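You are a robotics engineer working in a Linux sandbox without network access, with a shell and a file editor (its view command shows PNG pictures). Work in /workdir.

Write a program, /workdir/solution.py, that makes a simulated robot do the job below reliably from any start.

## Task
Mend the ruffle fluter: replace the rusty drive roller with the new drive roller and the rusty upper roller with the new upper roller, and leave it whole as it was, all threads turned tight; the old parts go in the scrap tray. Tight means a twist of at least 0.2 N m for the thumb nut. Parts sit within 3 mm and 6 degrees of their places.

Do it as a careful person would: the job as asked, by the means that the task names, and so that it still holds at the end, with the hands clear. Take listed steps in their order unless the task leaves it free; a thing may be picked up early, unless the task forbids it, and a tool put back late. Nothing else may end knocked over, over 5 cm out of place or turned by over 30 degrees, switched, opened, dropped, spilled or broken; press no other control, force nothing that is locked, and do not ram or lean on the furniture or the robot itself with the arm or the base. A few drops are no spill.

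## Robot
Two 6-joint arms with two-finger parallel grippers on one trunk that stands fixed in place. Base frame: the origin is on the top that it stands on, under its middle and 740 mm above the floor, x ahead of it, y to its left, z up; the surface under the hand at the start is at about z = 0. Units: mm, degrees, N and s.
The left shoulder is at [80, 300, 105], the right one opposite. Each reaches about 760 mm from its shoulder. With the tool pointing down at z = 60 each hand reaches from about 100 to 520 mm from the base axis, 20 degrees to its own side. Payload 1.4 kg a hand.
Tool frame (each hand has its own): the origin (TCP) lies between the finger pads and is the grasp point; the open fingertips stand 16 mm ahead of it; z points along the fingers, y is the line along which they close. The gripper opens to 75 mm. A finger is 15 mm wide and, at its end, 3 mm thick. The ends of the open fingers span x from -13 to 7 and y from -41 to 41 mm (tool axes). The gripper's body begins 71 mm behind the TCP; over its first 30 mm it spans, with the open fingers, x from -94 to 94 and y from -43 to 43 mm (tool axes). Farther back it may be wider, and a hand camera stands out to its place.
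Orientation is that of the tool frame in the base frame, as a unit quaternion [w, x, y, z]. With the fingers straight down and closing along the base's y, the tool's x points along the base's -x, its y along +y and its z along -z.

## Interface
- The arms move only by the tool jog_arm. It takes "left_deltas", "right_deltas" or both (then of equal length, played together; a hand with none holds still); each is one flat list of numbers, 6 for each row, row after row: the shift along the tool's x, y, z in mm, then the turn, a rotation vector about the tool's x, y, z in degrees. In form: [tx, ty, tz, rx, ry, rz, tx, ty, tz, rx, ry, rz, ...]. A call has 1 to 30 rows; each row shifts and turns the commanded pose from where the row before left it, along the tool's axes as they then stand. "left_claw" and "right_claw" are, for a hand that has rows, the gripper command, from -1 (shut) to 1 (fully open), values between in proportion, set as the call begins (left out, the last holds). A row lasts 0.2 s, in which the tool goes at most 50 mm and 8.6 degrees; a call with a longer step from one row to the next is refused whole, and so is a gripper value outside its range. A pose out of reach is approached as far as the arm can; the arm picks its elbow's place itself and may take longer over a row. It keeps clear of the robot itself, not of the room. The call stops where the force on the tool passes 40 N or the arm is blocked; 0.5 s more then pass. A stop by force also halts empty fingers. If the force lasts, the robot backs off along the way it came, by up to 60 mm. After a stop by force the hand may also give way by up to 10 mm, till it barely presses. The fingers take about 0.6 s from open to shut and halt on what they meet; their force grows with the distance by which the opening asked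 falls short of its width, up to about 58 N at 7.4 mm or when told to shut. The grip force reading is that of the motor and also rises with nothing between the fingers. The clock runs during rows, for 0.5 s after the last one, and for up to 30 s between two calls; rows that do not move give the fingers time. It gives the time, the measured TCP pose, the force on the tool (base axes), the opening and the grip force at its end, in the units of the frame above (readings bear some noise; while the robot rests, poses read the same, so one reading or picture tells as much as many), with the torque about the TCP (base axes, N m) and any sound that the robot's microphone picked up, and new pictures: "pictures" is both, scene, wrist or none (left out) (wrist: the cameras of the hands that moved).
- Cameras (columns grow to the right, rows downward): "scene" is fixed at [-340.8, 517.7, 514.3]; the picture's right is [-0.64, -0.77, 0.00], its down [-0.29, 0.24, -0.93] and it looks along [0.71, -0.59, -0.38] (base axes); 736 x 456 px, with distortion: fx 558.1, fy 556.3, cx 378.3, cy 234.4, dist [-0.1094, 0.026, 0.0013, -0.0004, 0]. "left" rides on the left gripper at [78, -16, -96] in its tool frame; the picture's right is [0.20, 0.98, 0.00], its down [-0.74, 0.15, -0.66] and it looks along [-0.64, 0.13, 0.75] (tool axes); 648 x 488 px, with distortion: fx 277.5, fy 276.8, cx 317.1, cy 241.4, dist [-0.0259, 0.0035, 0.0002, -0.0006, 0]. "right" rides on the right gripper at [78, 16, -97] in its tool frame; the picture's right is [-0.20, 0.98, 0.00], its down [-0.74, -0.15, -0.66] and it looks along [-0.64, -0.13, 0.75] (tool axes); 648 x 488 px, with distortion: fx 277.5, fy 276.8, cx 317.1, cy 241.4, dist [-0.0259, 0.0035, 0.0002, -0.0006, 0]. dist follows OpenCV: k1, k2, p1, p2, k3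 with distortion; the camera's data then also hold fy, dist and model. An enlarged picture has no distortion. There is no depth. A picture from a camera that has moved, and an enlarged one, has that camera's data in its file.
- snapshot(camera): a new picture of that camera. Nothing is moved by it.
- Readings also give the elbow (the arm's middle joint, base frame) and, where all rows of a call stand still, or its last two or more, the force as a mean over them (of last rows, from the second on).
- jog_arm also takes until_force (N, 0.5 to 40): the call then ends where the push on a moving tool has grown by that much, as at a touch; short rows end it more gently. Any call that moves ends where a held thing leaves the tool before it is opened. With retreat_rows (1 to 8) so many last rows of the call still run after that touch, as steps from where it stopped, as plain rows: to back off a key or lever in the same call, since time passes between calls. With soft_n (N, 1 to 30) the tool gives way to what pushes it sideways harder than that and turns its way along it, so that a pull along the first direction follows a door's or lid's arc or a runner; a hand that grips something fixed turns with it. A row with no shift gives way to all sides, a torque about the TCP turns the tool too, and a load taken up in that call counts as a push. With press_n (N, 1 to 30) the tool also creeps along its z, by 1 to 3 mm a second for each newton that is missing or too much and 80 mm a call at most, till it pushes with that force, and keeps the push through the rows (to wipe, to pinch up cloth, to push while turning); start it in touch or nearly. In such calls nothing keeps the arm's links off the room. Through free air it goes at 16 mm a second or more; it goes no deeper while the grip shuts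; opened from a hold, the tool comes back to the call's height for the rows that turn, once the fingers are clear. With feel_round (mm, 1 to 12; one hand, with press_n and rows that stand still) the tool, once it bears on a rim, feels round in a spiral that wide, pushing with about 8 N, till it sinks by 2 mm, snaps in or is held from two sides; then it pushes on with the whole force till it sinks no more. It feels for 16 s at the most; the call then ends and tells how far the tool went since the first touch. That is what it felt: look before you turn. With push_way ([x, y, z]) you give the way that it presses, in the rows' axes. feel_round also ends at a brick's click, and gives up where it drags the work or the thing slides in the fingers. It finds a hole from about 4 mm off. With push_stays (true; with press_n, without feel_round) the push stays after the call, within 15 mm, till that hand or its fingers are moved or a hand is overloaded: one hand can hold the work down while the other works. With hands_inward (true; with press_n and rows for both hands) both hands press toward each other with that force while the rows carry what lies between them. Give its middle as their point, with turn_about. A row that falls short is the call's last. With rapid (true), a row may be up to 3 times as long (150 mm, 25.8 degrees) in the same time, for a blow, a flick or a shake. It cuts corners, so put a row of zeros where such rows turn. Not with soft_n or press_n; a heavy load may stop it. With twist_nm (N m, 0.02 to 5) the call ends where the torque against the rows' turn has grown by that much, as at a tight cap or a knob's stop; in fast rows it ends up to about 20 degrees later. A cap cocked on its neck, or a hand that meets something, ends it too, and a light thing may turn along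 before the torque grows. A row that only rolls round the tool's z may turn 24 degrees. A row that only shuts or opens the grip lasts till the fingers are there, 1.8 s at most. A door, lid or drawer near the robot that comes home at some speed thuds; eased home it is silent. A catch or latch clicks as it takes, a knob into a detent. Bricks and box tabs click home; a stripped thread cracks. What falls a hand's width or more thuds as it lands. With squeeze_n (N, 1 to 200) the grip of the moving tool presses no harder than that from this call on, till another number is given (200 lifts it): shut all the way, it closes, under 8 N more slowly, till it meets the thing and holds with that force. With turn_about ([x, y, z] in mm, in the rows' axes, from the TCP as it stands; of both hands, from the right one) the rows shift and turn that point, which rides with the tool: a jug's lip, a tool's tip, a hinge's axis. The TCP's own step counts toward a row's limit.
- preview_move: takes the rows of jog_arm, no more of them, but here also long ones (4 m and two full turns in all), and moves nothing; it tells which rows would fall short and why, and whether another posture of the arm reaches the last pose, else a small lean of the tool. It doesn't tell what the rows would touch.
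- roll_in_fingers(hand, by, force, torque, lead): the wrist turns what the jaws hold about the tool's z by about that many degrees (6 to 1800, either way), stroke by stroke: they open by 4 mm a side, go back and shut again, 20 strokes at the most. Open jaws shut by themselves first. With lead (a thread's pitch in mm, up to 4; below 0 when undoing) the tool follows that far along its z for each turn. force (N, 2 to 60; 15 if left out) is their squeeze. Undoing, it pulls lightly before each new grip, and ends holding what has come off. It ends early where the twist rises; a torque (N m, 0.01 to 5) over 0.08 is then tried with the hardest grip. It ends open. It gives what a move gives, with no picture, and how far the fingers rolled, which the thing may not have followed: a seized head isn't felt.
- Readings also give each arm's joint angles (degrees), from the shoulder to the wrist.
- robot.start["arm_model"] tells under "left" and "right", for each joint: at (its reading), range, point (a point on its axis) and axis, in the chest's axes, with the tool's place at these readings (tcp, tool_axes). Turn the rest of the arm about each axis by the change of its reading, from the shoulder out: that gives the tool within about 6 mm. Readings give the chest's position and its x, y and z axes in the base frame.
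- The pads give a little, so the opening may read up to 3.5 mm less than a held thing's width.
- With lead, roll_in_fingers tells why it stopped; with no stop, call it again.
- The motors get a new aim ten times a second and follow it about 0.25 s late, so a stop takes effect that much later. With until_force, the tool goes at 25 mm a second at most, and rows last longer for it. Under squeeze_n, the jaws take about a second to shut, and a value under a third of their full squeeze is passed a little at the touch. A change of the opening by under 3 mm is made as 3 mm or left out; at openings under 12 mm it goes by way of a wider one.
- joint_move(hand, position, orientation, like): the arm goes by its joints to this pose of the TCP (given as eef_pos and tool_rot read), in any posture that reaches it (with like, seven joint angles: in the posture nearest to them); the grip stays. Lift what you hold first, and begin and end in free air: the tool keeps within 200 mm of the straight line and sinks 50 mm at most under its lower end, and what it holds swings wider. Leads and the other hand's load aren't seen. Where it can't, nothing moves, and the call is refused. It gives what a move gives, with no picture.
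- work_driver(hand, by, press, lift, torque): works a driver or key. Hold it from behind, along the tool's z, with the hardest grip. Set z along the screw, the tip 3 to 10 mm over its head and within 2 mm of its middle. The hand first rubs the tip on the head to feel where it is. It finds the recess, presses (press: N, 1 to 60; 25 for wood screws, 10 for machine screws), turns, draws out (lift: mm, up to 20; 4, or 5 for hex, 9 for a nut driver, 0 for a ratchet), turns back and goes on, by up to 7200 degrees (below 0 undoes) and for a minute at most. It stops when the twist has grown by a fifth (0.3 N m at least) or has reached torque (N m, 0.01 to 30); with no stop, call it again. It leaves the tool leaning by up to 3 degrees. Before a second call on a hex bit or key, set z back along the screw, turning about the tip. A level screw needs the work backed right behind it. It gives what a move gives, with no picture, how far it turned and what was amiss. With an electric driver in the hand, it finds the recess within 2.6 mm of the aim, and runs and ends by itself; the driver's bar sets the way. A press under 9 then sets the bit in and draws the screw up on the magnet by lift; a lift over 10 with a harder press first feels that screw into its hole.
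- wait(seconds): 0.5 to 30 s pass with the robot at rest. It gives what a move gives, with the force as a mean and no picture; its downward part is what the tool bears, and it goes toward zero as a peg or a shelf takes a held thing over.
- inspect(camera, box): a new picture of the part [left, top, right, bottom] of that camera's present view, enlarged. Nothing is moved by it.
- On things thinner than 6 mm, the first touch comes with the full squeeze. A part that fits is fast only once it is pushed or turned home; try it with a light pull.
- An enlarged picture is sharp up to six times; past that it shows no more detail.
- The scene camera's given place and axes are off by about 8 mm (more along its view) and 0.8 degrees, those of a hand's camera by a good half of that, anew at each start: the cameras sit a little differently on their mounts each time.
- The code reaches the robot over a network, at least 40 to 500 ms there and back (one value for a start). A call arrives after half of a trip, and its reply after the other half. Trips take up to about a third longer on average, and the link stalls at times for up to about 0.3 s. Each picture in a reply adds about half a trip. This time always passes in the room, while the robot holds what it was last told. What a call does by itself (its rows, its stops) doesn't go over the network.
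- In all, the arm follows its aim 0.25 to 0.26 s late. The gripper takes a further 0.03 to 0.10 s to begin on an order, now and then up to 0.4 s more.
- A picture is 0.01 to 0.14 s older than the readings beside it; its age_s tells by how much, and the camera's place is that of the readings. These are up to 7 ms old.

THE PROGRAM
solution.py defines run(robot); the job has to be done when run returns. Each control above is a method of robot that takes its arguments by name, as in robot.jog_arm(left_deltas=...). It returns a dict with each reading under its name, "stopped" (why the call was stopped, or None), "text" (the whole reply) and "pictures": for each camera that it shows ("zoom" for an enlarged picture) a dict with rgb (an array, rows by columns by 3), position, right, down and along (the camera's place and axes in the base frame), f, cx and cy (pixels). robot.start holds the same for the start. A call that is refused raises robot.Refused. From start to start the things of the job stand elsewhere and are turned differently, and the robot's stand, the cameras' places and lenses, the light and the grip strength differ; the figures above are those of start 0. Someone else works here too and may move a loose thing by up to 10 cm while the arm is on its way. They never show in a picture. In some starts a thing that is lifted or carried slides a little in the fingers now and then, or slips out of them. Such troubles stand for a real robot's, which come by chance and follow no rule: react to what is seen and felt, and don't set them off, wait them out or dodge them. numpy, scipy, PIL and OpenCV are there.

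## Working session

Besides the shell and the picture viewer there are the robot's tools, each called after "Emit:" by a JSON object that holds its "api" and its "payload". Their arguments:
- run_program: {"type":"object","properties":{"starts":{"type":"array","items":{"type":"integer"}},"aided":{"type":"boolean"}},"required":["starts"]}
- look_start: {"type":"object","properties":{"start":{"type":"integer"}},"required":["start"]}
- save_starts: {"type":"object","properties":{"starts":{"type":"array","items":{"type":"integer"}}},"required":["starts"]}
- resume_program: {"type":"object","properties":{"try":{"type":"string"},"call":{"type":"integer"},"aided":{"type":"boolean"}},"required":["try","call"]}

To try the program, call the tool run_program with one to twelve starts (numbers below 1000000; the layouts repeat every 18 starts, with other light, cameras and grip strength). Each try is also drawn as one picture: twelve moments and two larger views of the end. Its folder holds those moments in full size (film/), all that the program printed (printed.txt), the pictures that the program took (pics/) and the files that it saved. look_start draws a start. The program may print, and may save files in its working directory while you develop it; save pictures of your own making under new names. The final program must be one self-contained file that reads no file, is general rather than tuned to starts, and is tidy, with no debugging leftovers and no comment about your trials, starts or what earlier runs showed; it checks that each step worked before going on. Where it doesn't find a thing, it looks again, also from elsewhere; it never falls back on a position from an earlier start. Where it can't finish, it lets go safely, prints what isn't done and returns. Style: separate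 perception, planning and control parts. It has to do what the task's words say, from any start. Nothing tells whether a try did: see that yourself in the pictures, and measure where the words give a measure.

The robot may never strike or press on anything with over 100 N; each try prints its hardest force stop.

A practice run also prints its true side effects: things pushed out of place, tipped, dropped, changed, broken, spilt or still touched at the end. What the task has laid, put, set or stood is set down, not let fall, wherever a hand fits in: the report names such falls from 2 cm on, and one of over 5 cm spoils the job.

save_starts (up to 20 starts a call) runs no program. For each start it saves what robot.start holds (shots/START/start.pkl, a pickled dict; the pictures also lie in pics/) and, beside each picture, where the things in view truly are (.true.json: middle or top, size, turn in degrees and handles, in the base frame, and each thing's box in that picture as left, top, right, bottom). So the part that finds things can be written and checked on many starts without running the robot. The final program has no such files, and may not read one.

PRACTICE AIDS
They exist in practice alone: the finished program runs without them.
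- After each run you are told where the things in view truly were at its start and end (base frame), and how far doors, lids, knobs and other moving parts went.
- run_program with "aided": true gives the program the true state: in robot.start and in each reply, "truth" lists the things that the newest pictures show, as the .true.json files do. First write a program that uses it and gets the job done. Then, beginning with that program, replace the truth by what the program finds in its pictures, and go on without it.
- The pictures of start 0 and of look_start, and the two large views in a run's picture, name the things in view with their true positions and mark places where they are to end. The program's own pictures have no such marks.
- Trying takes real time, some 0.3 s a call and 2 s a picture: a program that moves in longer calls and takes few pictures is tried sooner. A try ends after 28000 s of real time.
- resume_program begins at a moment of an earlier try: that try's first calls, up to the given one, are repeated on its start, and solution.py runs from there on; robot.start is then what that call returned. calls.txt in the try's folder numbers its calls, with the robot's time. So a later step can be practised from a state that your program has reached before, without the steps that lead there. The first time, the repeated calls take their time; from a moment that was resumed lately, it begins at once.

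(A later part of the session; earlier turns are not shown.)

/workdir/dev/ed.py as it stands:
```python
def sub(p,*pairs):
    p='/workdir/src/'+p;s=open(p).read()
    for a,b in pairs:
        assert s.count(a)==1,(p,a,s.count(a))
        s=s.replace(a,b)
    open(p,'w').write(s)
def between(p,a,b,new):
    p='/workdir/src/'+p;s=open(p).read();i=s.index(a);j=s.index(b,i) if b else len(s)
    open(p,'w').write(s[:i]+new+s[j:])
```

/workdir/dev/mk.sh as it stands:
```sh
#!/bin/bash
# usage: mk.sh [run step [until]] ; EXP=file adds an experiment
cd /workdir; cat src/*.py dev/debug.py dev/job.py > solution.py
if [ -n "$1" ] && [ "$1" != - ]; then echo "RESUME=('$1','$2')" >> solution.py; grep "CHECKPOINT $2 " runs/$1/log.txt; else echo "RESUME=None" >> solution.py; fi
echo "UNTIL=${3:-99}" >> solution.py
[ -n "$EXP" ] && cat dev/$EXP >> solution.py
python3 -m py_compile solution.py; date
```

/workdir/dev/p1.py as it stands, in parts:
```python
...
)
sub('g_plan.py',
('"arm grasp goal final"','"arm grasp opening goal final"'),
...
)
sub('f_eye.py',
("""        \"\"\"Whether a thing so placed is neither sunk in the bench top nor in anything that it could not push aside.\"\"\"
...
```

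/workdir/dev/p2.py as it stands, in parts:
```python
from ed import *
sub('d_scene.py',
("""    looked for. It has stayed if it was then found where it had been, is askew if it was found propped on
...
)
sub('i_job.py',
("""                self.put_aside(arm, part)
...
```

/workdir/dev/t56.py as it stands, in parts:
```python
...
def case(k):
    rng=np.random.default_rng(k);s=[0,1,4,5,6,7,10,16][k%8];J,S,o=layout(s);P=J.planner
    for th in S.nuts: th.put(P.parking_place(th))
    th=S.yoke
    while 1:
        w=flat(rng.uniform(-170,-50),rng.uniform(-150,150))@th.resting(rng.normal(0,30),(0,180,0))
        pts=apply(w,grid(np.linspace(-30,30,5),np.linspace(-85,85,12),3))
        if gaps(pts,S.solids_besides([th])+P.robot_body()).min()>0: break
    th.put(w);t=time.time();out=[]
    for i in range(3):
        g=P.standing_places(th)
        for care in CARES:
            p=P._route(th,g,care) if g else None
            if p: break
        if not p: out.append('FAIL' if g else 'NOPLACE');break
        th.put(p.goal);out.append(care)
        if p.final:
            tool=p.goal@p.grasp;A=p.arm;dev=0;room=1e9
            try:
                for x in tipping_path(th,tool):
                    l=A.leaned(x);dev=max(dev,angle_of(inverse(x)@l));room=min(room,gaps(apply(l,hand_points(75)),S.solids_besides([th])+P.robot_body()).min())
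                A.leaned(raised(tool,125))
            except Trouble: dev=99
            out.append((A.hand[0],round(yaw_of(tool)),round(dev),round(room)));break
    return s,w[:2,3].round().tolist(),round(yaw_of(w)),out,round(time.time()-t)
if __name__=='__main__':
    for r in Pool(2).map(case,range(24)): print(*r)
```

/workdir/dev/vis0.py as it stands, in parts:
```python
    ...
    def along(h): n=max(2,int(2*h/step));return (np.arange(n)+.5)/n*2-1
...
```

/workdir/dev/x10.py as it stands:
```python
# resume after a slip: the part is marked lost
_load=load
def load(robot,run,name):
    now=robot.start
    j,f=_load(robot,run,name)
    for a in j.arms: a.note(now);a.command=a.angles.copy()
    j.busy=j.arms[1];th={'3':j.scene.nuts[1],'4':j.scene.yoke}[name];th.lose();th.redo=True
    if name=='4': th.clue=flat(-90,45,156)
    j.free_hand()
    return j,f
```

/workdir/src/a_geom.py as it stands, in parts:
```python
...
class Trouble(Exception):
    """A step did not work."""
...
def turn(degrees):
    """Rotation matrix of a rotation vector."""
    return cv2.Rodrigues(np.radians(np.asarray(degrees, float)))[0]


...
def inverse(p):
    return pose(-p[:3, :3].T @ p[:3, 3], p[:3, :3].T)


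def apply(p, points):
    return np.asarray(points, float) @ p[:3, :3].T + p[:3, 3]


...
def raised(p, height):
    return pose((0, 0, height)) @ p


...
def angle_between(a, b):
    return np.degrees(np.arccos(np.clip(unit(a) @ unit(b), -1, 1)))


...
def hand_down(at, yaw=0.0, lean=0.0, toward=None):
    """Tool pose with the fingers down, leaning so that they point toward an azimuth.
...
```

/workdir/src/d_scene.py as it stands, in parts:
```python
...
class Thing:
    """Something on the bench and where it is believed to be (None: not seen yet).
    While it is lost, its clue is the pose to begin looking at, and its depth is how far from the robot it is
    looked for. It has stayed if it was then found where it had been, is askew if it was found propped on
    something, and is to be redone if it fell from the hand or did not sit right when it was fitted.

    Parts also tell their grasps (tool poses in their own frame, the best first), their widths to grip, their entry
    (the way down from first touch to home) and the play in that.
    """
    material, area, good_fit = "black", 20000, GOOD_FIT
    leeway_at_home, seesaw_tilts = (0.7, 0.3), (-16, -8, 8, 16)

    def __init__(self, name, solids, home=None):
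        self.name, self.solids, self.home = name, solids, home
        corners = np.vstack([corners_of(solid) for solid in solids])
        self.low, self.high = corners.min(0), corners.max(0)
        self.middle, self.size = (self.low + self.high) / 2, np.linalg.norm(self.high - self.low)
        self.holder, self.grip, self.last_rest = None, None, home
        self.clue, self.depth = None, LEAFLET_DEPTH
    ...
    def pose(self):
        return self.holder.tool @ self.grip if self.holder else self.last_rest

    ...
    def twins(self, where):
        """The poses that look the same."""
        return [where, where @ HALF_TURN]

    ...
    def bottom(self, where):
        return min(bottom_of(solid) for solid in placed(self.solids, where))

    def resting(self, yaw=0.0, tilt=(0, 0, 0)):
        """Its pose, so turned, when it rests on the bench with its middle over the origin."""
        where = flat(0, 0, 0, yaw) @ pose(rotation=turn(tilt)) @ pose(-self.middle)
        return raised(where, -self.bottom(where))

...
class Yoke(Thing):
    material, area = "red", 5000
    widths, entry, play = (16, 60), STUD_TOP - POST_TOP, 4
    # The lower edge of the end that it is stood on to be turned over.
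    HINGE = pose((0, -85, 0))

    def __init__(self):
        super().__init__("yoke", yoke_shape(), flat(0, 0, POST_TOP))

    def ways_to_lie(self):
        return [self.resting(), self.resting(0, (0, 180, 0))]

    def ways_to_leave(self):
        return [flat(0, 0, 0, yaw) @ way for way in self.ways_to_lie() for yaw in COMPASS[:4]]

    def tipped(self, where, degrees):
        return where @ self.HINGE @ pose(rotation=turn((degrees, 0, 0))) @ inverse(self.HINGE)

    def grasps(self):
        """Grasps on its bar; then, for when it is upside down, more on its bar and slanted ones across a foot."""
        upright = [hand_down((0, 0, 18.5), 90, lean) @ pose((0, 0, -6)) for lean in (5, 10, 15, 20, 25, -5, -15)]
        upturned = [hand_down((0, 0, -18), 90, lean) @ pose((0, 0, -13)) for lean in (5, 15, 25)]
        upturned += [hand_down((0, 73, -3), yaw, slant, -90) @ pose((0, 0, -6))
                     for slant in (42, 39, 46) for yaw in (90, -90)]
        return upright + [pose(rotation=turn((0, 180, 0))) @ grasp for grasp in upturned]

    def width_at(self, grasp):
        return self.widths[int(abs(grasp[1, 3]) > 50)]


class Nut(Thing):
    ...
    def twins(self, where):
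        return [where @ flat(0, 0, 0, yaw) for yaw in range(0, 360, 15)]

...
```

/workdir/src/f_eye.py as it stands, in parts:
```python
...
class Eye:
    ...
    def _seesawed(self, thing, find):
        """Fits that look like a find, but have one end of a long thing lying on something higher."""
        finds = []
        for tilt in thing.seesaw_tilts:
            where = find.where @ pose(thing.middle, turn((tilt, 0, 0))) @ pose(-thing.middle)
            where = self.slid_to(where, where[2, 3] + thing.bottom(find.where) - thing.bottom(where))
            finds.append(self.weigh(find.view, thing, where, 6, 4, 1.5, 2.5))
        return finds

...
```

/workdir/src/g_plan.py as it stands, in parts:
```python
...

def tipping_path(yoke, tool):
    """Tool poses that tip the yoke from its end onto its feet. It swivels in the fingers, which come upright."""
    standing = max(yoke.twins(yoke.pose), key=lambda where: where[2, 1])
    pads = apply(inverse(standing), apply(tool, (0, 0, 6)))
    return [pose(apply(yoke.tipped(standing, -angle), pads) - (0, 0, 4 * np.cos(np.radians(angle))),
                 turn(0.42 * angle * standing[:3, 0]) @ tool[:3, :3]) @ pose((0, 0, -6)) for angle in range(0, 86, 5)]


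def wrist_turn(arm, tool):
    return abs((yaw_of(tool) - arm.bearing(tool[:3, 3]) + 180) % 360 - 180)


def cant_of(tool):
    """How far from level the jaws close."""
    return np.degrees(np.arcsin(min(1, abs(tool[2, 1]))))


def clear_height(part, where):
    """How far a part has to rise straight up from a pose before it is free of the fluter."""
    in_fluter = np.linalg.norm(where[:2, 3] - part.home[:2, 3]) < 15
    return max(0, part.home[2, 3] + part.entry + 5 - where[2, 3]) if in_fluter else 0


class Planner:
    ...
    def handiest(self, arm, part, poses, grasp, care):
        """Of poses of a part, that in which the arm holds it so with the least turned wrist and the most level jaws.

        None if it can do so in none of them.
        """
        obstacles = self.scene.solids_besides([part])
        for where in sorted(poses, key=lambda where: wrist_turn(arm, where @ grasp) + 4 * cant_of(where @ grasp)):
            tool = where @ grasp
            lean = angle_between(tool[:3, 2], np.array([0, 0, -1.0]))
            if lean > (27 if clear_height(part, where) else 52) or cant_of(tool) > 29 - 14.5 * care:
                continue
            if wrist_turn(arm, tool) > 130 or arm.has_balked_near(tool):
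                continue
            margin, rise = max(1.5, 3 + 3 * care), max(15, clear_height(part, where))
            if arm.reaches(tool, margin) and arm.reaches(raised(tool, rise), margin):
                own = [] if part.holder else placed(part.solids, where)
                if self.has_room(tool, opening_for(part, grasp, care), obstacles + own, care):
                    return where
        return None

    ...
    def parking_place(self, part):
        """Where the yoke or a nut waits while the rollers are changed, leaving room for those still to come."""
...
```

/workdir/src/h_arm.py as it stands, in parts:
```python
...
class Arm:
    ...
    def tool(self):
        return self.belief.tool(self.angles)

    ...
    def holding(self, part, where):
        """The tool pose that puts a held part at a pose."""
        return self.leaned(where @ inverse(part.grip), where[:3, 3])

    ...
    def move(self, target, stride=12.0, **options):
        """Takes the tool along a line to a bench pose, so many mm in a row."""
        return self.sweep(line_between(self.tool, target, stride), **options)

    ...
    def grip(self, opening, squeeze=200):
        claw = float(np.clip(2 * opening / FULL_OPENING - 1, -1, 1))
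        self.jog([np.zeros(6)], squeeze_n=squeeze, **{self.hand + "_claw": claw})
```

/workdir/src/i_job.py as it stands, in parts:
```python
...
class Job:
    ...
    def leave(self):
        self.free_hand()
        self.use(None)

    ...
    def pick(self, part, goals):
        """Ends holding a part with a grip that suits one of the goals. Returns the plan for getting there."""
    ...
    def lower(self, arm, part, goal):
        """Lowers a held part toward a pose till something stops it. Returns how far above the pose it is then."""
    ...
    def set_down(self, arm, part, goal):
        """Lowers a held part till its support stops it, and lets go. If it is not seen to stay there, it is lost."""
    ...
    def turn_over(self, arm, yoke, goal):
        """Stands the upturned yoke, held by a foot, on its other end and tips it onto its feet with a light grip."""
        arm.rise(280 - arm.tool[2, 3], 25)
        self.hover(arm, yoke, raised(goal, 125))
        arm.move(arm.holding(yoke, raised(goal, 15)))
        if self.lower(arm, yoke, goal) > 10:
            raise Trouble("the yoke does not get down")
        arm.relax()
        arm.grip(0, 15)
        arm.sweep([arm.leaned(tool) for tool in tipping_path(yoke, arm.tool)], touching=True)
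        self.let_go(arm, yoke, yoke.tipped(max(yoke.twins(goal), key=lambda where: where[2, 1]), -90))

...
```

```bash
cd /workdir/dev; cat > e1.py <<'EOF'
from ed import *
sub('d_scene.py',('''        upturned += [hand_down((0, 73, -3), yaw, slant, -90) @ pose((0, 0, -6))
                     for slant in (42, 39, 46) for yaw in (90, -90)]
''','''        upturned += [hand_down((0, 73, -3), 90, lean) @ pose((0, 0, -6)) for lean in (-30, -20, -10, 0, 8)]
'''),('more on its bar and slanted ones across a foot','more on its bar and some across a foot'))
sub('g_plan.py',('''            lean = angle_between(tool[:3, 2], np.array([0, 0, -1.0]))
            if lean > (27 if clear_height(part, where) else 52) or cant_of(tool) > 29 - 14.5 * care:
''','''            most_lean = 27 if clear_height(part, where) else 52 if tool[2, 3] < 140 else 100
            if lean_of(tool) > most_lean or cant_of(tool) > 29 - 14.5 * care:
'''),
('''def cant_of(tool):''','''def lean_of(tool):
    return angle_between(tool[:3, 2], np.array([0, 0, -1.0]))


def cant_of(tool):'''))
between('g_plan.py','def tipping_path(','def wrist_turn(','''def tipping_path(yoke, tool):
    """Tool poses that tip the yoke from its end onto its feet. It swivels in the fingers, which come upright."""
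    standing, path = yoke.foot_up(yoke.pose), []
    pads = apply(inverse(standing) @ tool, (0, 0, 6))
    for share in np.linspace(0, 1, 18):
        point = apply(yoke.tipped(standing, -85 * share), pads) - (0, 0, 4 * (1 - share))
        path.append(pose(point, turn(share * (lean_of(tool) - 10) * standing[:3, 0]) @ tool[:3, :3]) @ pose((0, 0, -6)))
    return path


''')
sub('d_scene.py',('''    def tipped(self, where, degrees):''','''    def foot_up(self, where):
        """Of the poses that look like a standing one, that with the hinge at the bottom."""
        return max(self.twins(where), key=lambda twin: twin[2, 1])

    def tipped(self, where, degrees):'''))
sub('i_job.py',('yoke.tipped(max(yoke.twins(goal), key=lambda where: where[2, 1]), -90)','yoke.tipped(yoke.foot_up(goal), -90)'))
EOF
PYTHONPATH=. python3 e1.py; sed -i "s/out.append((A.hand\[0\],round(yaw_of(tool))/out.append((A.hand[0],round(lean_of(tool)),round(yaw_of(tool))/" t56.py; time python3 t56.py
```

```text
0 [-168.0, 94.0] 11 [1, ('l', 90, -90, 0, 33)] 1
1 [-109.0, 135.0] 10 [1, 1, ('l', 90, -90, 0, 23)] 5
4 [-139.0, -60.0] -12 [1, 1, ('r', 90, 90, 0, 23)] 5
5 [-160.0, -79.0] 13 [1, 1, ('r', 80, 90, 0, 15)] 3
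6 [-160.0, 32.0] 0 [1, ('l', 80, -90, 0, 22)] 1
7 [-69.0, -32.0] -35 [1, ('l', 80, -90, 0, 12)] 1
10 [-105.0, -47.0] -77 [-0.5, 1, ('l', 80, -90, 0, 16)] 5
16 [-143.0, -60.0] -30 [0.2, 1, ('l', 98, -90, 0, 12)] 4
0 [-148.0, -92.0] -20 [1, 1, ('l', 90, -90, 0, 33)] 4
1 [-77.0, 65.0] -14 [1, 1, ('l', 90, -90, 0, 22)] 5
4 [-152.0, 4.0] 4 [1, ('l', 80, -90, 0, 24)] 0
5 [-167.0, -106.0] -16 [1, ('r', 60, 90, 0, 16)] 0
6 [-140.0, 134.0] 22 [0.5, 1, 1, ('l', 80, -90, 0, 22)] 8
7 [-160.0, -19.0] 21 [1, 1, ('l', 80, -90, 0, 12)] 4
10 [-70.0, -42.0] -47 [1, ('l', 80, -90, 0, 16)] 1
16 [-87.0, 95.0] -43 [1, ('l', 80, -90, 0, 13)] 1
0 [-102.0, -21.0] 31 [1, 1, ('l', 90, -90, 0, 33)] 5
1 [-140.0, 31.0] 28 [1, 1, ('l', 90, -90, 0, 23)] 5
4 [-93.0, 23.0] 48 [1, ('r', 90, 90, 0, 23)] 1
5 [-163.0, -57.0] -44 [1, 1, ('r', 80, 90, 0, 15)] 3
6 [-136.0, -12.0] 42 [1, 1, ('l', 80, -90, 0, 22)] 4
7 [-159.0, 39.0] -24 [1, 1, ('l', 80, -90, 0, 12)] 3
10 [-126.0, -90.0] -39 [1, 1, ('l', 80, -90, 0, 16)] 4
16 [-87.0, 42.0] -2 [1, 1, ('l', 98, -90, 0, 13)] 4
real	0m45.834s
user	1m26.052s
sys	0m0.152s
```

```bash
cd /workdir/dev; cat x10.py > x11.py; cat >> x11.py <<'EOF'
def take_off(self,y):
    plan=self.pick(y,[self.planner.parking_place(y)]);self.set_down(plan.arm,y,plan.goal);self.leave()
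Job.take_off=take_off
EOF
cd ..; EXP=x11.py dev/mk.sh 036_start108 4 4
```

```text
CHECKPOINT 4 call 233
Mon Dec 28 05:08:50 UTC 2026
```

Emit:
{"api": "resume_program", "payload": {"try": "036_start108", "call": 244, "aided": true}}

```text
start 108: the program ran to its end; ended at 2187 s after 744 calls; force stops 0; side effects: none; picture: runs/039_start108/film.png
truly, at the start (base frame, mm): new drive roller middle [200.0, 175.0, 35.0], turned 168.0 degrees; new upper roller middle [280.0, 168.0, 35.0], turned 168.0 degrees; fluter yoke middle [310.0, -100.0, 101.0], turned -90.0 degrees; thumb nut middle [289.0, -26.0, 112.0], turned -90.0 degrees; thumb nut middle [331.0, -174.0, 112.0], turned -90.0 degrees; rusty drive roller middle [310.0, -110.0, 52.0], turned 179.0 degrees; rusty upper roller middle [310.0, -100.0, 80.0], turned -177.0 degrees; scrap tray top [310.0, -390.0, 4.0], turned -90.0 degrees; scrap tray middle [310.0, -390.0, 15.0], turned -90.0 degrees; roller cradle middle [240.0, 177.0, 19.0], turned -102.0 degrees; fabric remnant middle [345.0, 510.0, 15.0], turned -88.0 degrees; leaflet middle [579.0, -70.0, 133.0], turned -83.0 degrees; fabric remnant middle [625.0, 510.0, 15.0], turned -91.0 degrees; notions box middle [80.0, 572.0, 60.0], turned 0.0 degrees; fabric remnant middle [345.0, -710.0, 15.0], turned -93.0 degrees
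truly, at the end (base frame, mm): new drive roller middle [193.0, 241.0, 35.0], turned -23.0 degrees; new upper roller middle [283.0, 220.0, 35.0], turned 165.0 degrees; fluter yoke middle [172.0, 60.0, 12.0], turned -92.0 degrees; thumb nut middle [134.0, 76.0, 17.0], turned -153.0 degrees; thumb nut middle [218.0, -197.0, 11.0], turned -31.0 degrees; rusty drive roller middle [310.0, -110.0, 52.0], turned 179.0 degrees; rusty upper roller middle [310.0, -100.0, 80.0], turned -177.0 degrees; scrap tray top [310.0, -390.0, 4.0], turned -90.0 degrees; scrap tray middle [310.0, -390.0, 15.0], turned -90.0 degrees; fabric remnant middle [345.0, 510.0, 15.0], turned -88.0 degrees; roller cradle middle [244.0, 232.0, 19.0], turned -104.0 degrees; notions box middle [80.0, 572.0, 60.0], turned 0.0 degrees; fabric remnant middle [345.0, -710.0, 15.0], turned -93.0 degrees; fabric remnant middle [625.0, 510.0, 15.0], turned -91.0 degrees; notions box middle [80.0, -772.0, 60.0], turned -180.0 degrees
Stopped: the yoke does not get down. Not done: take off the yoke; scrap the rusty upper roller; scrap the rusty drive roller; clear the frame; fit the new drive roller; fit the new upper roller; fit the yoke; screw on the left thumb nut; screw on the right thumb nut; check the work.
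```

```bash
cd /workdir; grep -v '^  fit\|RESID' runs/039_start108/log.txt | awk '/turn_over/{f=1} f' | head -60 | sed -E "s/\{'(left|right)_deltas': //; s/jog_arm //" | cut -c1-170
```

```text
>>> turn_over left yoke [-120.0, -35.0, 85.0, 0.0, 127.3, -127.3]
  #256 t529.6 (10, [-80.1, 12.8, -213.0, -2.6, -22.7, 1.6])} -> p[179.0, -125.1, 282.7] F[-2.5, 7.2, -8.2] M[-0.22, -0.02, 0.0] op59.7 g57.5  
>>>> hover left yoke [-120.0, -35.0, 210.0, 0.0, 127.3, -127.3]
  #257 t534.6 (20, [-46.4, -4.6, -29.7, 21.7, -63.3, -3.4])} -> p[185.9, -124.8, 276.6] F[0.8, -3.2, 0.4] M[0.08, 0.03, 0.05] op59.7 g58.3  
  = gauge yoke True [-121.4, -27.7, 204.8, 1.3, -130.1, 122.1]  err[6.5, -6.6, 10.0] tilt94 grip [68.6, -0.5, -11.3, -7.8, 8.3, -90.1]
  #259 t538.3 (9, [115.5, 9.1, -10.4, -0.4, -2.0, 0.5])} -> p[185.1, -130.8, 168.1] F[0.0, 0.1, 0.5] M[0.03, -0.04, -0.05] op59.7 g58.2  
>>>> lower left yoke [-120.0, -35.0, 85.0, 0.0, 127.3, -127.3]
  #260 t539.6 (3, [10.9, 2.6, -2.6, -0.2, -0.6, 1.3])} -> p[187.7, -131.7, 167.2] F[-0.5, -0.4, 3.1] M[0.13, 0.15, 0.02] op59.7 g58.3  
!! turn_over the yoke does not get down call 260
>> free_hand
  #261 t540.5 (1, [-11.0, 1.0, 5.5, 0.4, -1.5, 0.3])} -> p[187.6, -131.7, 168.0] F[-2.3, 1.7, -3.6] M[-0.14, -0.05, 0.06] op59.7 g58.2  
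>>> put_aside left yoke
>>>> lift left yoke
  #262 t544.0 (2, [-20.9, -0.4, 5.2, 0.1, -0.7, 0.4])} -> p[188.9, -132.8, 178.5] F[0.3, -3.7, -6.0] M[-0.13, -0.07, 0.06] op59.7 g58.3  
>>>> hover left yoke [-137.2, 41.3, 62.3, -13.3, 175.9, -2.4]
  #263 t550.9 (30, [143.5, 11.7, 95.0, -22.0, 87.4, -2.2])} -> p[180.4, -129.3, 97.5] F[0.2, -1.6, 1.0] M[0.01, 0.04, -0.01] op59.7 g57.7  
  #264 t551.8 (1, [4.3, -0.6, 18.5, 0.1, 0.8, -0.2])} -> p[180.4, -129.9, 76.8] F[0.4, -0.8, 1.6] M[0.0, 0.02, -0.01] op59.7 g57.9  
  = gauge yoke True [-134.7, 37.0, 64.9, -12.0, 174.8, -8.0]  err[3.3, -6.0, -3.0] tilt176 grip [68.8, 0.8, -8.4, -6.1, 6.9, -89.7]
>>>> lower left yoke [-137.2, 41.3, 22.3, -13.3, 175.9, -2.4]
  #266 t554.0 (5, [6.1, 0.8, 7.6, 0.3, 3.6, -1.3])} -> p[182.5, -127.6, 64.7] F[-3.0, 9.4, -3.2] M[-0.16, -0.06, -0.02] op59.7 g57.9  
  #267 t555.5 (4, [1.0, -4.8, 10.3, 0.3, -0.4, 0.5])} -> p[179.8, -126.9, 53.0] F[0.5, -2.5, -0.2] M[0.03, 0.01, -0.05] op59.7 g58.3  
  #268 t556.8 (3, [2.1, 1.2, 11.9, -0.0, 0.0, -0.2])} -> p[180.2, -127.0, 43.0] F[-0.7, 0.1, -0.4] M[-0.01, -0.02, 0.04] op59.7 g58.1  
  #269 t558.1 (3, [2.3, -0.0, 11.1, 0.0, 0.2, -0.0])} -> p[181.0, -128.4, 36.0] F[0.2, -0.3, 0.6] M[0.01, -0.03, 0.0] op59.7 g58.1  
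  #270 t559.6 (4, [1.3, -1.4, 7.1, -0.1, 0.0, 0.5])} -> p[179.6, -128.8, 29.7] F[1.7, -5.8, 2.2] M[0.29, 0.08, -0.06] op59.7 g58.1  
  #271 t561.1 (4, [1.4, 2.3, 6.4, -0.2, 0.0, 0.1])} -> p[180.7, -127.7, 28.0] F[1.3, -2.6, 5.2] M[0.2, 0.05, 0.04] op59.7 g58.0  
>>>> let_go left yoke [-136.7, 40.0, 20.1, -13.5, 175.7, -3.0]
  #272 t562.0 (1, [-5.1, 1.5, -15.3, -0.2, -0.9, -0.3])} -> p[181.3, -127.6, 28.9] F[-1.1, -0.4, -1.8] M[-0.03, -0.02, 0.01] op59.7 g58.1  
  #273 t563.1 {'squeeze_n': 200, 'left_claw': 1.0, 'left_deltas': (1, [0.0, 0.0, 0.0, 0.0, 0.0, 0.0])} -> p[181.5, -127.6, 28.8] F[-0.1, 1.3, -0.8] M[-0.04, 0.02, 0.02] o
  #274 t564.6 (4, [-10.1, 1.7, -51.7, -0.0, -0.7, -0.0])} -> p[182.3, -127.6, 73.7] F[-1.1, 2.7, -2.8] M[-0.11, -0.01, -0.01] op74.6 g0.0  
  #275 t565.5 {'squeeze_n': 200, 'left_claw': 0.9893333333333332, 'left_deltas': (1, [0.0, 0.0, 0.0, 0.0, 0.0, 0.0])} -> p[182.5, -127.6, 73.8] F[0.0, -0.4, -2.0] M[-0.06
  #276 t567.2 (5, [-9.0, 1.6, -49.5, 0.1, 1.3, 0.0])} -> p[183.1, -126.9, 138.2] F[-1.9, 7.4, -3.3] M[-0.11, 0.03, -0.02] op74.6 g0.1  
>> pick yoke ([-120.0, 50.0, 0.0, 0.0, 0.0, 0.0])
>>>> search yoke [-136.7, 40.0, 20.1, -13.5, 175.7, -3.0]
>>>>> look_for yoke right [-141.2, -4.1, 190.0, -92.6, 146.3, 6.5] 0.2
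>>>>>>> withdraw left
  #277 t573.8 (28, [332.2, 509.4, -99.7, -14.3, 8.9, -81.6])} -> p[264.2, 396.1, 187.4] F[4.2, 0.6, 3.3] M[0.02, 0.05, -0.02] op74.6 g0.0  
  #278 t574.7 {'squeeze_n': 200, 'right_claw': 1.0, 'right_deltas': (1, [0.0, 0.0, 0.0, 0.0, 0.0, 0.0])} -> p[272.6, -398.4, 174.3] F[-0.8, 0.1, -0.6] M[0.04, -0.04, -0.0
  #279 t580.1 (23, [-36.4, 345.5, -13.6, -9.8, -8.1, -63.7])} -> p[164.2, -102.8, 189.4] F[1.6, 2.4, 2.8] M[-0.05, 0.05, 0.03] op74.9 g0.1  
  = sight yoke [-137.3, 45.7, 12.5] [-137.3, 45.6, 24.1, 13.8, -179.4, -0.5]  err[-0.3, 0.7, 0.1] tilt180 
>>> reach_for yoke ([-120.0, -35.0, 85.0, 90.0, 0.0, 0.0],[-120.0, 135.0, 85.0, 0.0, 127.3, 127.3])
  = transfer (left,[-0.0, -72.2, -2.9, 6.3, -6.3, 89.8],75.0,[-120.0, -35.0, 85.0, -0.0, -127.3, 127.3],True)
>>>>> withdraw right
  #285 t592.8 (23, [57.5, -343.7, 8.6, 8.6, 7.4, 63.6])} -> p[275.0, -397.6, 178.9] F[-2.5, 1.6, -2.3] M[-0.01, -0.04, -0.04] op74.9 g0.1  
  #286 t593.7 {'squeeze_n': 200, 'left_claw': 1.0, 'left_deltas': (1, [0.0, 0.0, 0.0, 0.0, 0.0, 0.0])} -> p[263.7, 396.0, 187.0] F[2.5, 0.7, 0.8] M[0.05, 0.01, 0.0] op74.
  #287 t600.6 (30, [-269.7, -535.8, 177.4, 20.5, -3.2, 80.4])} -> p[180.5, -123.6, 72.0] F[-2.6, 10.0, -2.0] M[-0.1, 0.0, 0.0] op74.6 g0.0  
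  = spot yoke True [-136.8, 44.4, 24.1, 14.8, -179.4, -0.5]  err[0.2, -0.6, 0.1] tilt180 
  #289 t602.7 (4, [2.3, 4.3, 43.6, -1.3, -0.5, -0.6])} -> p[182.9, -128.1, 28.0] F[2.2, -6.8, 1.6] M[0.11, 0.09, -0.08] op74.6 g0.1  
  = spot yoke True [-137.2, 44.4, 24.1, -14.9, 179.3, 0.4]  err[-0.2, -0.6, 0.1] tilt180 
  #291 t604.1 (1, [-3.6, -0.8, -3.1, 0.0, -0.8, -0.2])} -> p[183.4, -128.6, 27.8] F[-1.5, 6.5, -2.2] M[-0.01, 0.06, -0.03] op74.6 g0.1  
  #292 t605.0 (1, [-1.4, -0.6, -2.1, 0.1, -0.4, -0.2])} -> p[182.9, -128.9, 28.0] F[-1.3, 4.7, -1.6] M[0.02, 0.06, -0.06] op74.6 g0.0  
  #293 t606.0 (1, [-1.2, -0.2, -1.9, 0.1, -0.4, 0.3])} -> p[183.2, -129.2, 28.2] F[1.2, -0.6, -1.1] M[0.02, 0.05, 0.03] op74.6 g0.0  
  #294 t607.6 {'squeeze_n': 200, 'left_claw': -1.0, 'left_deltas': (1, [0.0, 0.0, 0.0, 0.0, 0.0, 0.0])} -> p[183.3, -129.3, 28.2] F[0.1, -1.3, 0.6] M[0.05, 0.06, -0.01] o
>>> lift left yoke
  #295 t608.7 (2, [-0.7, -0.5, -20.1, 0.0, 0.1, -0.0])} -> p[183.7, -130.2, 37.4] F[-0.2, 1.3, -3.5] M[-0.13, 0.0, -0.04] op59.7 g57.7  
>>> turn_over left yoke [-120.0, -35.0, 85.0, -0.0, -127.3, 127.3]
  #296 t611.6 (10, [-78.7, 1.3, -217.1, -2.4, -24.8, 1.5])} -> p[184.9, -126.0, 283.0] F[-1.2, 5.5, -5.8] M[-0.21, -0.01, -0.05] op59.7 g58.2  
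  #297 t612.5 (1, [-9.1, -1.9, -13.8, 0.1, -4.0, 0.1])} -> p[183.4, -126.9, 288.4] F[2.9, -8.5, 5.2] M[0.03, 0.08, -0.05] op59.7 g58.3  
>>>> hover left yoke [-120.0, -35.0, 210.0, -0.0, -127.3, 127.3]
  #298 t617.4 (20, [-42.7, -7.9, -30.0, 20.4, -62.2, 0.0])} -> p[186.9, -124.1, 289.2] F[1.4, -2.8, 0.0] M[0.07, 0.05, 0.1] op59.7 g58.4  
  = gauge yoke True [-118.5, -34.3, 214.9, 0.4, -125.9, 127.8]  err[7.4, -9.3, 11.1] tilt90 grip [68.8, 0.9, -5.7, -5.9, 6.2, -90.0]
```

View /workdir/runs/039_start108/film.png

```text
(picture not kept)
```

```bash
cd /workdir/dev; cat > e1.py <<'EOF'
from ed import *
sub('i_job.py',('''        arm.move(arm.holding(yoke, raised(goal, 15)))
        if self.lower(arm, yoke, goal) > 10:
            raise Trouble("the yoke does not get down")
''','''        arm.move(arm.holding(yoke, raised(goal, 35)))
        self.lower(arm, yoke, goal)
'''))
EOF
PYTHONPATH=. python3 e1.py; cat >> x11.py <<'EOF'
ATTEMPTS=2
EOF
grep -n '= s.* cradle\|!!' ../runs/039_start108/log.txt | cut -c1-150 | head -24; cd ..; EXP=x11.py dev/mk.sh 036_start108 4 4
```

```text
56:!! turn_over the yoke does not get down call 260
125:!! turn_over the yoke does not get down call 302
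440:!! pick the yoke cannot be gripped as it has to be call 472
474:  = sight cradle [-69.1, 337.2, 20.0] [-73.5, 283.0, 0.6, 0.1, 0.0, -11.3]  err[-7.5, -49.0, 0.1] tilt0 
485:  = sight cradle [-67.6, 332.5, 20.6] [-73.5, 283.0, 0.6, 0.1, 0.0, -11.3]  err[-7.5, -49.0, 0.1] tilt0 
496:  = sight cradle [-68.4, 340.2, 19.3] [-73.5, 283.0, 0.6, 0.1, 0.0, -11.3]  err[-7.5, -49.0, 0.1] tilt0 
508:  = sight cradle [-68.7, 332.2, 20.6] [-68.4, 332.3, 0.5, 0.2, 0.1, -13.9]  err[-2.4, 0.2, 0.0] tilt0 
642:!! hover a part slipped from the right hand call 561
726:!! turn_over the yoke does not get down call 609
858:!! turn_over the yoke does not get down call 673
927:!! turn_over the yoke does not get down call 707
973:  = sight cradle [-67.4, 332.0, 20.2] [-67.3, 331.8, 0.2, 0.1, 0.1, -14.0]  err[-1.2, -0.3, -0.3] tilt0 
1093:!! turn_over the yoke does not get down call 785
1160:!! turn_over the yoke does not get down call 819
1228:!! turn_over the yoke does not get down call 853
1281:!! turn_over the yoke does not get down call 883
1331:  = sight cradle [-67.8, 331.9, 19.6] [-67.8, 331.8, 0.1, 0.2, 0.1, -13.9]  err[-1.8, -0.3, -0.4] tilt0 
1444:!! turn_over the yoke does not get down call 962
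CHECKPOINT 4 call 233
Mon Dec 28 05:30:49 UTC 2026
```

Emit:
{"api": "resume_program", "payload": {"try": "036_start108", "call": 244, "aided": true}}

```text
start 108: the program ran to its end; ended at 1915 s after 441 calls; force stops 0; side effects: none; picture: runs/040_start108/film.png
truly, at the start (base frame, mm): new drive roller middle [200.0, 175.0, 35.0], turned 168.0 degrees; new upper roller middle [280.0, 168.0, 35.0], turned 168.0 degrees; fluter yoke middle [310.0, -100.0, 101.0], turned -90.0 degrees; thumb nut middle [289.0, -26.0, 112.0], turned -90.0 degrees; thumb nut middle [331.0, -174.0, 112.0], turned -90.0 degrees; rusty drive roller middle [310.0, -110.0, 52.0], turned 179.0 degrees; rusty upper roller middle [310.0, -100.0, 80.0], turned -177.0 degrees; scrap tray top [310.0, -390.0, 4.0], turned -90.0 degrees; scrap tray middle [310.0, -390.0, 15.0], turned -90.0 degrees; roller cradle middle [240.0, 177.0, 19.0], turned -102.0 degrees; fabric remnant middle [345.0, 510.0, 15.0], turned -88.0 degrees; leaflet middle [579.0, -70.0, 133.0], turned -83.0 degrees; fabric remnant middle [625.0, 510.0, 15.0], turned -91.0 degrees; notions box middle [80.0, 572.0, 60.0], turned 0.0 degrees; fabric remnant middle [345.0, -710.0, 15.0], turned -93.0 degrees
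truly, at the end (base frame, mm): new drive roller middle [201.0, 229.0, 39.0], turned -165.0 degrees; new upper roller middle [286.0, 211.0, 35.0], turned 167.0 degrees; fluter yoke middle [198.0, 56.0, 14.0], turned -90.0 degrees; thumb nut middle [134.0, 76.0, 17.0], turned -153.0 degrees; thumb nut middle [211.0, -181.0, 17.0], turned -46.0 degrees; rusty drive roller middle [310.0, -110.0, 52.0], turned 179.0 degrees; rusty upper roller middle [310.0, -100.0, 80.0], turned -177.0 degrees; scrap tray top [310.0, -390.0, 4.0], turned -90.0 degrees; scrap tray middle [310.0, -390.0, 15.0], turned -90.0 degrees; fabric remnant middle [345.0, 510.0, 15.0], turned -88.0 degrees; roller cradle middle [247.0, 222.0, 19.0], turned -103.0 degrees; notions box middle [80.0, 572.0, 60.0], turned 0.0 degrees; fabric remnant middle [345.0, -710.0, 15.0], turned -93.0 degrees; fabric remnant middle [625.0, 510.0, 15.0], turned -91.0 degrees; notions box middle [80.0, -772.0, 60.0], turned -180.0 degrees; leaflet middle [579.0, -70.0, 133.0], turned -83.0 degrees
Stopped: the yoke is not to be seen. Not done: take off the yoke; scrap the rusty upper roller; scrap the rusty drive roller; clear the frame; fit the new drive roller; fit the new upper roller; fit the yoke; screw on the left thumb nut; screw on the right thumb nut; check the work.
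```

```bash
cd /workdir; grep -v '^  fit\|RESID' runs/040_start108/log.txt | awk '/turn_over/{f=1} f' | head -42 | sed -E "s/\{'(left|right)_deltas': //; s/jog_arm //" | cut -c1-150; cat dev/rec.py
```

```text
>>> turn_over left yoke [-120.0, -35.0, 85.0, -0.0, -127.3, 127.3]
  #256 t528.6 (10, [-80.2, 13.6, -209.9, -2.8, -22.6, 1.8])} -> p[178.2, -125.8, 282.9] F[-2.1, 7.7, -8.8] M[-0.21, -0.01, 0.03] op59.7 g57.6  
>>>> hover left yoke [-120.0, -35.0, 210.0, -0.0, -127.3, 127.3]
  #257 t533.4 (20, [-47.1, -4.4, -31.9, 21.8, -63.2, -3.8])} -> p[185.0, -124.0, 277.6] F[1.4, -3.3, 1.0] M[0.15, 0.03, 0.03] op59.7 g58.1  
  = gauge yoke True [-120.3, -35.8, 206.9, 0.3, -127.1, 127.1]  err[7.7, -13.8, 11.9] tilt94 grip [68.3, 1.0, -1.9, -5.1, 5.0, -89.3]
  #259 t536.7 (8, [96.1, 9.5, -10.4, -0.1, 1.4, 0.3])} -> p[186.8, -125.3, 188.8] F[-1.1, 0.8, 2.5] M[0.15, 0.1, 0.05] op59.7 g58.4  
>>>> lower left yoke [-120.0, -35.0, 85.0, -0.0, -127.3, 127.3]
  #260 t538.0 (3, [10.7, 0.3, -1.4, -0.3, -0.2, -0.6])} -> p[187.0, -125.3, 177.5] F[0.4, -2.1, -1.5] M[0.01, -0.01, 0.0] op59.7 g58.5  
  #261 t539.3 (3, [11.1, 0.3, -0.6, -0.2, -0.0, -0.2])} -> p[187.0, -126.3, 167.0] F[0.2, -0.1, 4.2] M[0.14, 0.03, 0.0] op59.7 g58.1  
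  #262 t540.8 (3, [10.4, 0.7, -0.9, 0.1, 0.0, 0.9])} -> p[186.6, -127.3, 166.4] F[0.3, 0.4, 3.1] M[0.2, 0.11, -0.11] op59.7 g57.8  
  #263 t541.7 (1, [-14.6, 0.1, 4.7, 0.5, -2.2, 0.8])} -> p[186.8, -127.5, 167.2] F[-1.4, 1.4, -1.6] M[0.0, -0.02, -0.01] op59.7 g58.1  
  #264 t542.6 {'squeeze_n': 15, 'left_claw': -1.0, 'left_deltas': (1, [0.0, 0.0, 0.0, 0.0, 0.0, 0.0])} -> p[187.3, -127.3, 167.1] F[-1.7, 1.1, 0.2] M[
  #265 t547.0 (18, [137.7, 8.8, -29.7, -6.3, 88.0, -2.1])} -> p[198.5, -13.3, 36.7] F[-1.4, 3.5, -2.1] M[-0.24, 0.01, -0.06] op60.1 g18.8  
>>>> let_go left yoke [-120.0, 50.0, 0.0, 0.0, 0.0, 0.0]
  #266 t547.9 (1, [-27.9, 4.7, -6.9, -1.1, -7.1, 1.3])} -> p[199.5, -15.4, 37.8] F[-0.4, 0.5, -2.4] M[-0.08, -0.01, 0.02] op60.1 g18.4  
  #267 t549.0 {'squeeze_n': 200, 'left_claw': 1.0, 'left_deltas': (1, [0.0, 0.0, 0.0, 0.0, 0.0, 0.0])} -> p[198.9, -15.5, 37.7] F[-0.3, 0.3, -2.1] M[0
  #268 t550.3 (3, [-17.3, 1.2, -48.7, -0.4, -1.1, 0.1])} -> p[201.9, -18.3, 87.3] F[-0.7, -1.4, -3.8] M[-0.11, -0.03, 0.02] op74.9 g0.0  
>>>> search yoke [-120.0, 50.0, 0.0, 0.0, 0.0, 0.0]
>>>>> look_for yoke right [-126.8, 6.5, 190.0, -89.9, 147.9, 6.3] 0.2
>>>>>>> withdraw left
  #269 t556.5 (27, [250.6, 370.3, -145.6, -18.7, 16.6, -91.0])} -> p[265.0, 394.8, 182.1] F[1.2, -1.5, -0.5] M[-0.01, -0.11, 0.0] op74.9 g0.1  
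  #270 t557.4 {'squeeze_n': 200, 'right_claw': 1.0, 'right_deltas': (1, [0.0, 0.0, 0.0, 0.0, 0.0, 0.0])} -> p[273.1, -399.1, 174.4] F[-0.7, -0.2, 0.1]
  #271 t562.7 (23, [-56.4, 351.7, -15.5, -10.5, -9.2, -61.5])} -> p[179.0, -89.7, 189.6] F[-0.9, -2.6, -2.1] M[-0.01, 0.02, 0.11] op74.9 g0.0  
  = sight yoke None [-120.0, 50.0, 0.0, 0.0, 0.0, 0.0]  err[-8.0, -106.0, -2.0] tilt164 
>>>>> look_for yoke right [-90.1, 17.2, 190.0, -152.3, 83.6, 10.0] 0.2
  #277 t576.4 {'squeeze_n': 200, 'right_claw': 1.0, 'right_deltas': (1, [0.0, 0.0, 0.0, 0.0, 0.0, 0.0])} -> p[179.4, -89.1, 190.4] F[0.2, 0.0, -1.0] M
  #278 t579.3 (11, [-6.7, -41.4, 7.4, -6.7, 1.4, -59.6])} -> p[218.5, -84.8, 186.0] F[-1.8, -1.8, -2.4] M[0.01, -0.08, -0.01] op74.9 g0.1  
  = sight yoke [-4.0, -9.0, 101.0] [-120.0, 50.0, 0.0, 0.0, 0.0, 0.0]  err[-8.0, -106.0, -2.0] tilt164 
>>>>> look_for yoke right [-28.6, -45.5, 190.0, -55.4, 163.2, 3.9] 0.2
  #284 t599.1 {'squeeze_n': 200, 'right_claw': 1.0, 'right_deltas': (1, [0.0, 0.0, 0.0, 0.0, 0.0, 0.0])} -> p[218.9, -84.4, 186.7] F[-1.4, -2.4, -1.7]
  #285 t603.8 (20, [42.7, -70.3, -6.1, 11.0, 1.0, 85.2])} -> p[281.8, -144.0, 187.6] F[-3.1, -2.4, -3.3] M[-0.01, -0.01, 0.06] op74.9 g0.1  
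  = sight yoke [-111.8, 172.7, 12.0] [-120.0, 50.0, 0.0, 0.0, 0.0, 0.0]  err[-8.0, -106.0, -2.0] tilt164 
>>>>> look_for yoke right [-163.4, 27.7, 190.0, -4.1, 171.2, 3.6] 0.1
  #291 t624.9 {'squeeze_n': 200, 'right_claw': 1.0, 'right_deltas': (1, [0.0, 0.0, 0.0, 0.0, 0.0, 0.0])} -> p[282.9, -143.8, 188.2] F[-2.1, -1.7, -1.0
  #292 t627.8 (11, [109.7, 109.8, -15.2, 2.4, -0.7, 33.9])} -> p[144.5, -69.4, 188.5] F[1.9, 2.0, 2.5] M[0.06, -0.01, 0.02] op74.9 g0.0  
  = sight yoke [-29.8, -24.9, 101.0] [-120.0, 50.0, 0.0, 0.0, 0.0, 0.0]  err[-8.0, -106.0, -2.0] tilt164 
>>>>> look_for yoke right [-54.0, -61.7, 190.0, -56.4, 162.9, 3.9] 0.1
  #299 t651.6 {'squeeze_n': 200, 'right_claw': 1.0, 'right_deltas': (1, [0.0, 0.0, 0.0, 0.0, 0.0, 0.0])} -> p[143.7, -70.8, 188.1] F[0.8, 2.2, 0.5] M[
  #300 t654.6 (11, [-86.6, -107.3, 10.1, -3.3, 1.2, -35.5])} -> p[256.0, -161.4, 185.9] F[-2.9, -1.0, -1.7] M[-0.09, 0.01, -0.05] op74.9 g0.1  
  = sight yoke None [-120.0, 50.0, 0.0, 0.0, 0.0, 0.0]  err[-8.0, -106.0, -2.0] tilt164 
>>>>> look_for yoke left [-139.1, 217.6, 190.0, 54.3, 163.6, -3.8] 0.1
>>>>>>> withdraw right
import pickle,sys
for n in sys.argv[2:]:
    name,kw,o=pickle.load(open(f'/workdir/runs/{sys.argv[1]}/rec/{int(n):04d}.pkl','rb'))
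    h='left' if 'left_deltas' in kw else 'right'
    print(n,name,o.get('stopped'),' | '.join(l for l in o['text'].split('\n') if not l.startswith(('chest',)) and not l.startswith('left_' if h=='right' else 'right_')))
```

```bash
cd /workdir/dev; cat > e1.py <<'EOF'
from ed import *
between('g_plan.py','def tipping_path(','def wrist_turn(','''def tipping_path(yoke, tool):
    """Tool poses that tip the yoke from its end onto its feet.

    It swivels in the fingers; these begin to come upright once it is so aslant that it cannot swing along.
    """
    standing, path = yoke.foot_up(yoke.pose), []
    pads = apply(inverse(standing) @ tool, (0, 0, 6))
    for angle in np.linspace(0, 85, 25):
        point = apply(yoke.tipped(standing, -angle), pads) - (0, 0, np.interp(angle, (20, 85), (4, 0)))
        righting = turn(np.interp(angle, (28, 85), (0, lean_of(tool) - 10)) * standing[:3, 0])
        path.append(pose(point, righting @ tool[:3, :3]) @ pose((0, 0, -6)))
    return path


''')
sub('i_job.py',('arm.grip(0, 15)','arm.grip(0, 10)'))
sub('d_scene.py',('leeway_at_home, seesaw_tilts = (0.7, 0.3), (-16, -8, 8, 16)','leeway_at_home, seesaw_tilts = (0.7, 0.3), [(pitch, 0, 0) for pitch in (-16, -8, 8, 16)]'),
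('''    # The lower edge of the end''','''    seesaw_tilts = Thing.seesaw_tilts + [(0, roll, 0) for roll in (-30, -15, 15, 30)]
    # The lower edge of the end'''))
sub('f_eye.py',('turn((tilt, 0, 0))','turn(tilt)'),('but have one end of a long thing lying','but have one end or side of the thing lying'))
EOF
PYTHONPATH=. python3 e1.py; sed -i 's/range(24)/range(8)/' t56.py; python3 t56.py; cd ..; EXP=x11.py dev/mk.sh 036_start108 4 4
```

```text
0 [-168.0, 94.0] 11 [1, ('l', 90, -90, 11, -1)] 2
1 [-109.0, 135.0] 10 [1, 1, ('l', 90, -90, 10, 23)] 6
4 [-139.0, -60.0] -12 [1, 1, ('r', 90, 90, 10, 23)] 6
5 [-160.0, -79.0] 13 [1, 1, ('r', 80, 90, 10, 14)] 4
6 [-160.0, 32.0] 0 [1, ('l', 80, -90, 4, 22)] 1
7 [-69.0, -32.0] -35 [1, ('l', 80, -90, 9, 12)] 2
10 [-105.0, -47.0] -77 [-0.5, 1, ('l', 80, -90, 9, 16)] 6
16 [-143.0, -60.0] -30 [0.2, 1, ('l', 98, -90, 10, 12)] 5
CHECKPOINT 4 call 233
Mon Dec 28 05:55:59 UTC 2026
```

Emit:
{"api": "resume_program", "payload": {"try": "036_start108", "call": 244, "aided": true}}

```text
start 108: the program ran to its end; ended at 694 s after 105 calls; force stops 0; side effects: none; picture: runs/041_start108/film.png
truly, at the start (base frame, mm): new drive roller middle [200.0, 175.0, 35.0], turned 168.0 degrees; new upper roller middle [280.0, 168.0, 35.0], turned 168.0 degrees; fluter yoke middle [310.0, -100.0, 101.0], turned -90.0 degrees; thumb nut middle [289.0, -26.0, 112.0], turned -90.0 degrees; thumb nut middle [331.0, -174.0, 112.0], turned -90.0 degrees; rusty drive roller middle [310.0, -110.0, 52.0], turned 179.0 degrees; rusty upper roller middle [310.0, -100.0, 80.0], turned -177.0 degrees; scrap tray top [310.0, -390.0, 4.0], turned -90.0 degrees; scrap tray middle [310.0, -390.0, 15.0], turned -90.0 degrees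; roller cradle middle [240.0, 177.0, 19.0], turned -102.0 degrees; fabric remnant middle [345.0, 510.0, 15.0], turned -88.0 degrees; leaflet middle [579.0, -70.0, 133.0], turned -83.0 degrees; fabric remnant middle [625.0, 510.0, 15.0], turned -91.0 degrees; notions box middle [80.0, 572.0, 60.0], turned 0.0 degrees; fabric remnant middle [345.0, -710.0, 15.0], turned -93.0 degrees
truly, at the end (base frame, mm): new drive roller middle [200.0, 176.0, 35.0], turned 168.0 degrees; new upper roller middle [280.0, 168.0, 35.0], turned 168.0 degrees; fluter yoke middle [191.0, -51.0, 12.0], turned 90.0 degrees; thumb nut middle [134.0, 76.0, 17.0], turned -153.0 degrees; thumb nut middle [211.0, -181.0, 17.0], turned -46.0 degrees; rusty drive roller middle [310.0, -110.0, 52.0], turned 179.0 degrees; rusty upper roller middle [310.0, -100.0, 80.0], turned -177.0 degrees; scrap tray top [310.0, -390.0, 4.0], turned -90.0 degrees; scrap tray middle [310.0, -390.0, 15.0], turned -90.0 degrees; fabric remnant middle [345.0, 510.0, 15.0], turned -88.0 degrees; roller cradle middle [240.0, 177.0, 19.0], turned -102.0 degrees; notions box middle [80.0, 572.0, 60.0], turned 0.0 degrees; fabric remnant middle [345.0, -710.0, 15.0], turned -93.0 degrees; fabric remnant middle [625.0, 510.0, 15.0], turned -91.0 degrees; notions box middle [80.0, -772.0, 60.0], turned -180.0 degrees
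The fluter is mended and the rusty rollers are in the scrap tray.
```

```bash
cd /workdir; grep -v '^  fit\|RESID' runs/041_start108/log.txt | awk '/turn_over/{f=1} f' | grep '= s\|turn_over\|!!\|(2[0-9], .*g[0-9.]*[1-9]\|let_go\|squeeze_n.: 10' | sed -E "s/\{'(left|right)_deltas': //; s/jog_arm //" | cut -c1-150 | head -30; ls runs/041_start108/film
```

```text
>>> turn_over left yoke [-120.0, -35.0, 85.0, 0.0, 127.3, -127.3]
!! turn_over the left arm was held up call 259
>>>> let_go left yoke [-139.0, 46.9, 25.2, -13.5, 177.1, -0.8]
  #276 t570.4 (23, [-41.6, 354.3, -13.4, -9.9, -8.3, -64.8])} -> p[162.5, -94.3, 188.5] F[0.2, 0.1, 0.4] M[-0.01, 0.01, -0.03] op74.9 g0.1  
  = sight yoke [-138.0, 52.1, 12.6] [-137.9, 52.1, 24.2, 12.4, -179.5, -0.5]  err[-0.9, 0.1, 0.2] tilt180 
  #282 t583.0 (23, [63.7, -352.5, 6.8, 8.7, 7.2, 64.7])} -> p[274.9, -399.7, 179.4] F[-1.6, 2.3, -1.4] M[-0.03, -0.01, -0.04] op74.9 g0.1  
  = spot yoke True [-136.9, 51.5, 24.2, 13.1, -179.5, -0.5]  err[0.1, -0.4, 0.2] tilt180 
  = spot yoke True [-137.8, 51.5, 24.2, -13.1, 179.4, 0.4]  err[-0.7, -0.4, 0.2] tilt180 
>>> turn_over left yoke [-120.0, -35.0, 85.0, -0.0, -127.3, 127.3]
  #305 t619.1 {'squeeze_n': 10, 'left_claw': -1.0, 'left_deltas': (1, [0.0, 0.0, 0.0, 0.0, 0.0, 0.0])} -> p[185.9, -134.2, 169.4] F[-1.8, 2.3, -0.5] M
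  #306 t625.7 (25, [132.0, 5.3, -62.0, -4.6, 80.1, -1.6])} -> p[194.8, -5.2, 86.7] F[0.9, -0.5, 0.2] M[0.01, -0.01, 0.02] op31.7 g0.1 stopped in row 2
>>>> let_go left yoke [-120.0, 50.0, 0.0, 0.0, 0.0, 0.0]
  = sight yoke [-121.3, 33.7, 12.4] [-121.3, 33.7, 0.2, 0.2, -0.0, -9.4]  err[-0.3, -0.3, 0.2] tilt0 
  = spot yoke True [-121.2, 33.1, 0.2, 0.3, -0.1, -9.6]  err[-0.2, -0.9, 0.2] tilt0 
  = spot yoke True [-121.3, 33.5, 0.1, 0.3, -0.1, -9.5]  err[-0.3, -0.6, 0.1] tilt0 
>>> let_go right yoke [-120.0, 50.0, 0.0, 0.0, 0.0, 0.0]
  = spot yoke True [-120.1, 47.6, 0.0, 0.1, -0.0, -0.1]  err[-1.1, -1.4, 0.0] tilt0 
00_480s.png
01_514s.png
02_514s.png
03_542s.png
04_571s.png
05_571s.png
06_601s.png
07_601s.png
08_635s.png
09_670s.png
10_670s.png
11_694s.png
```

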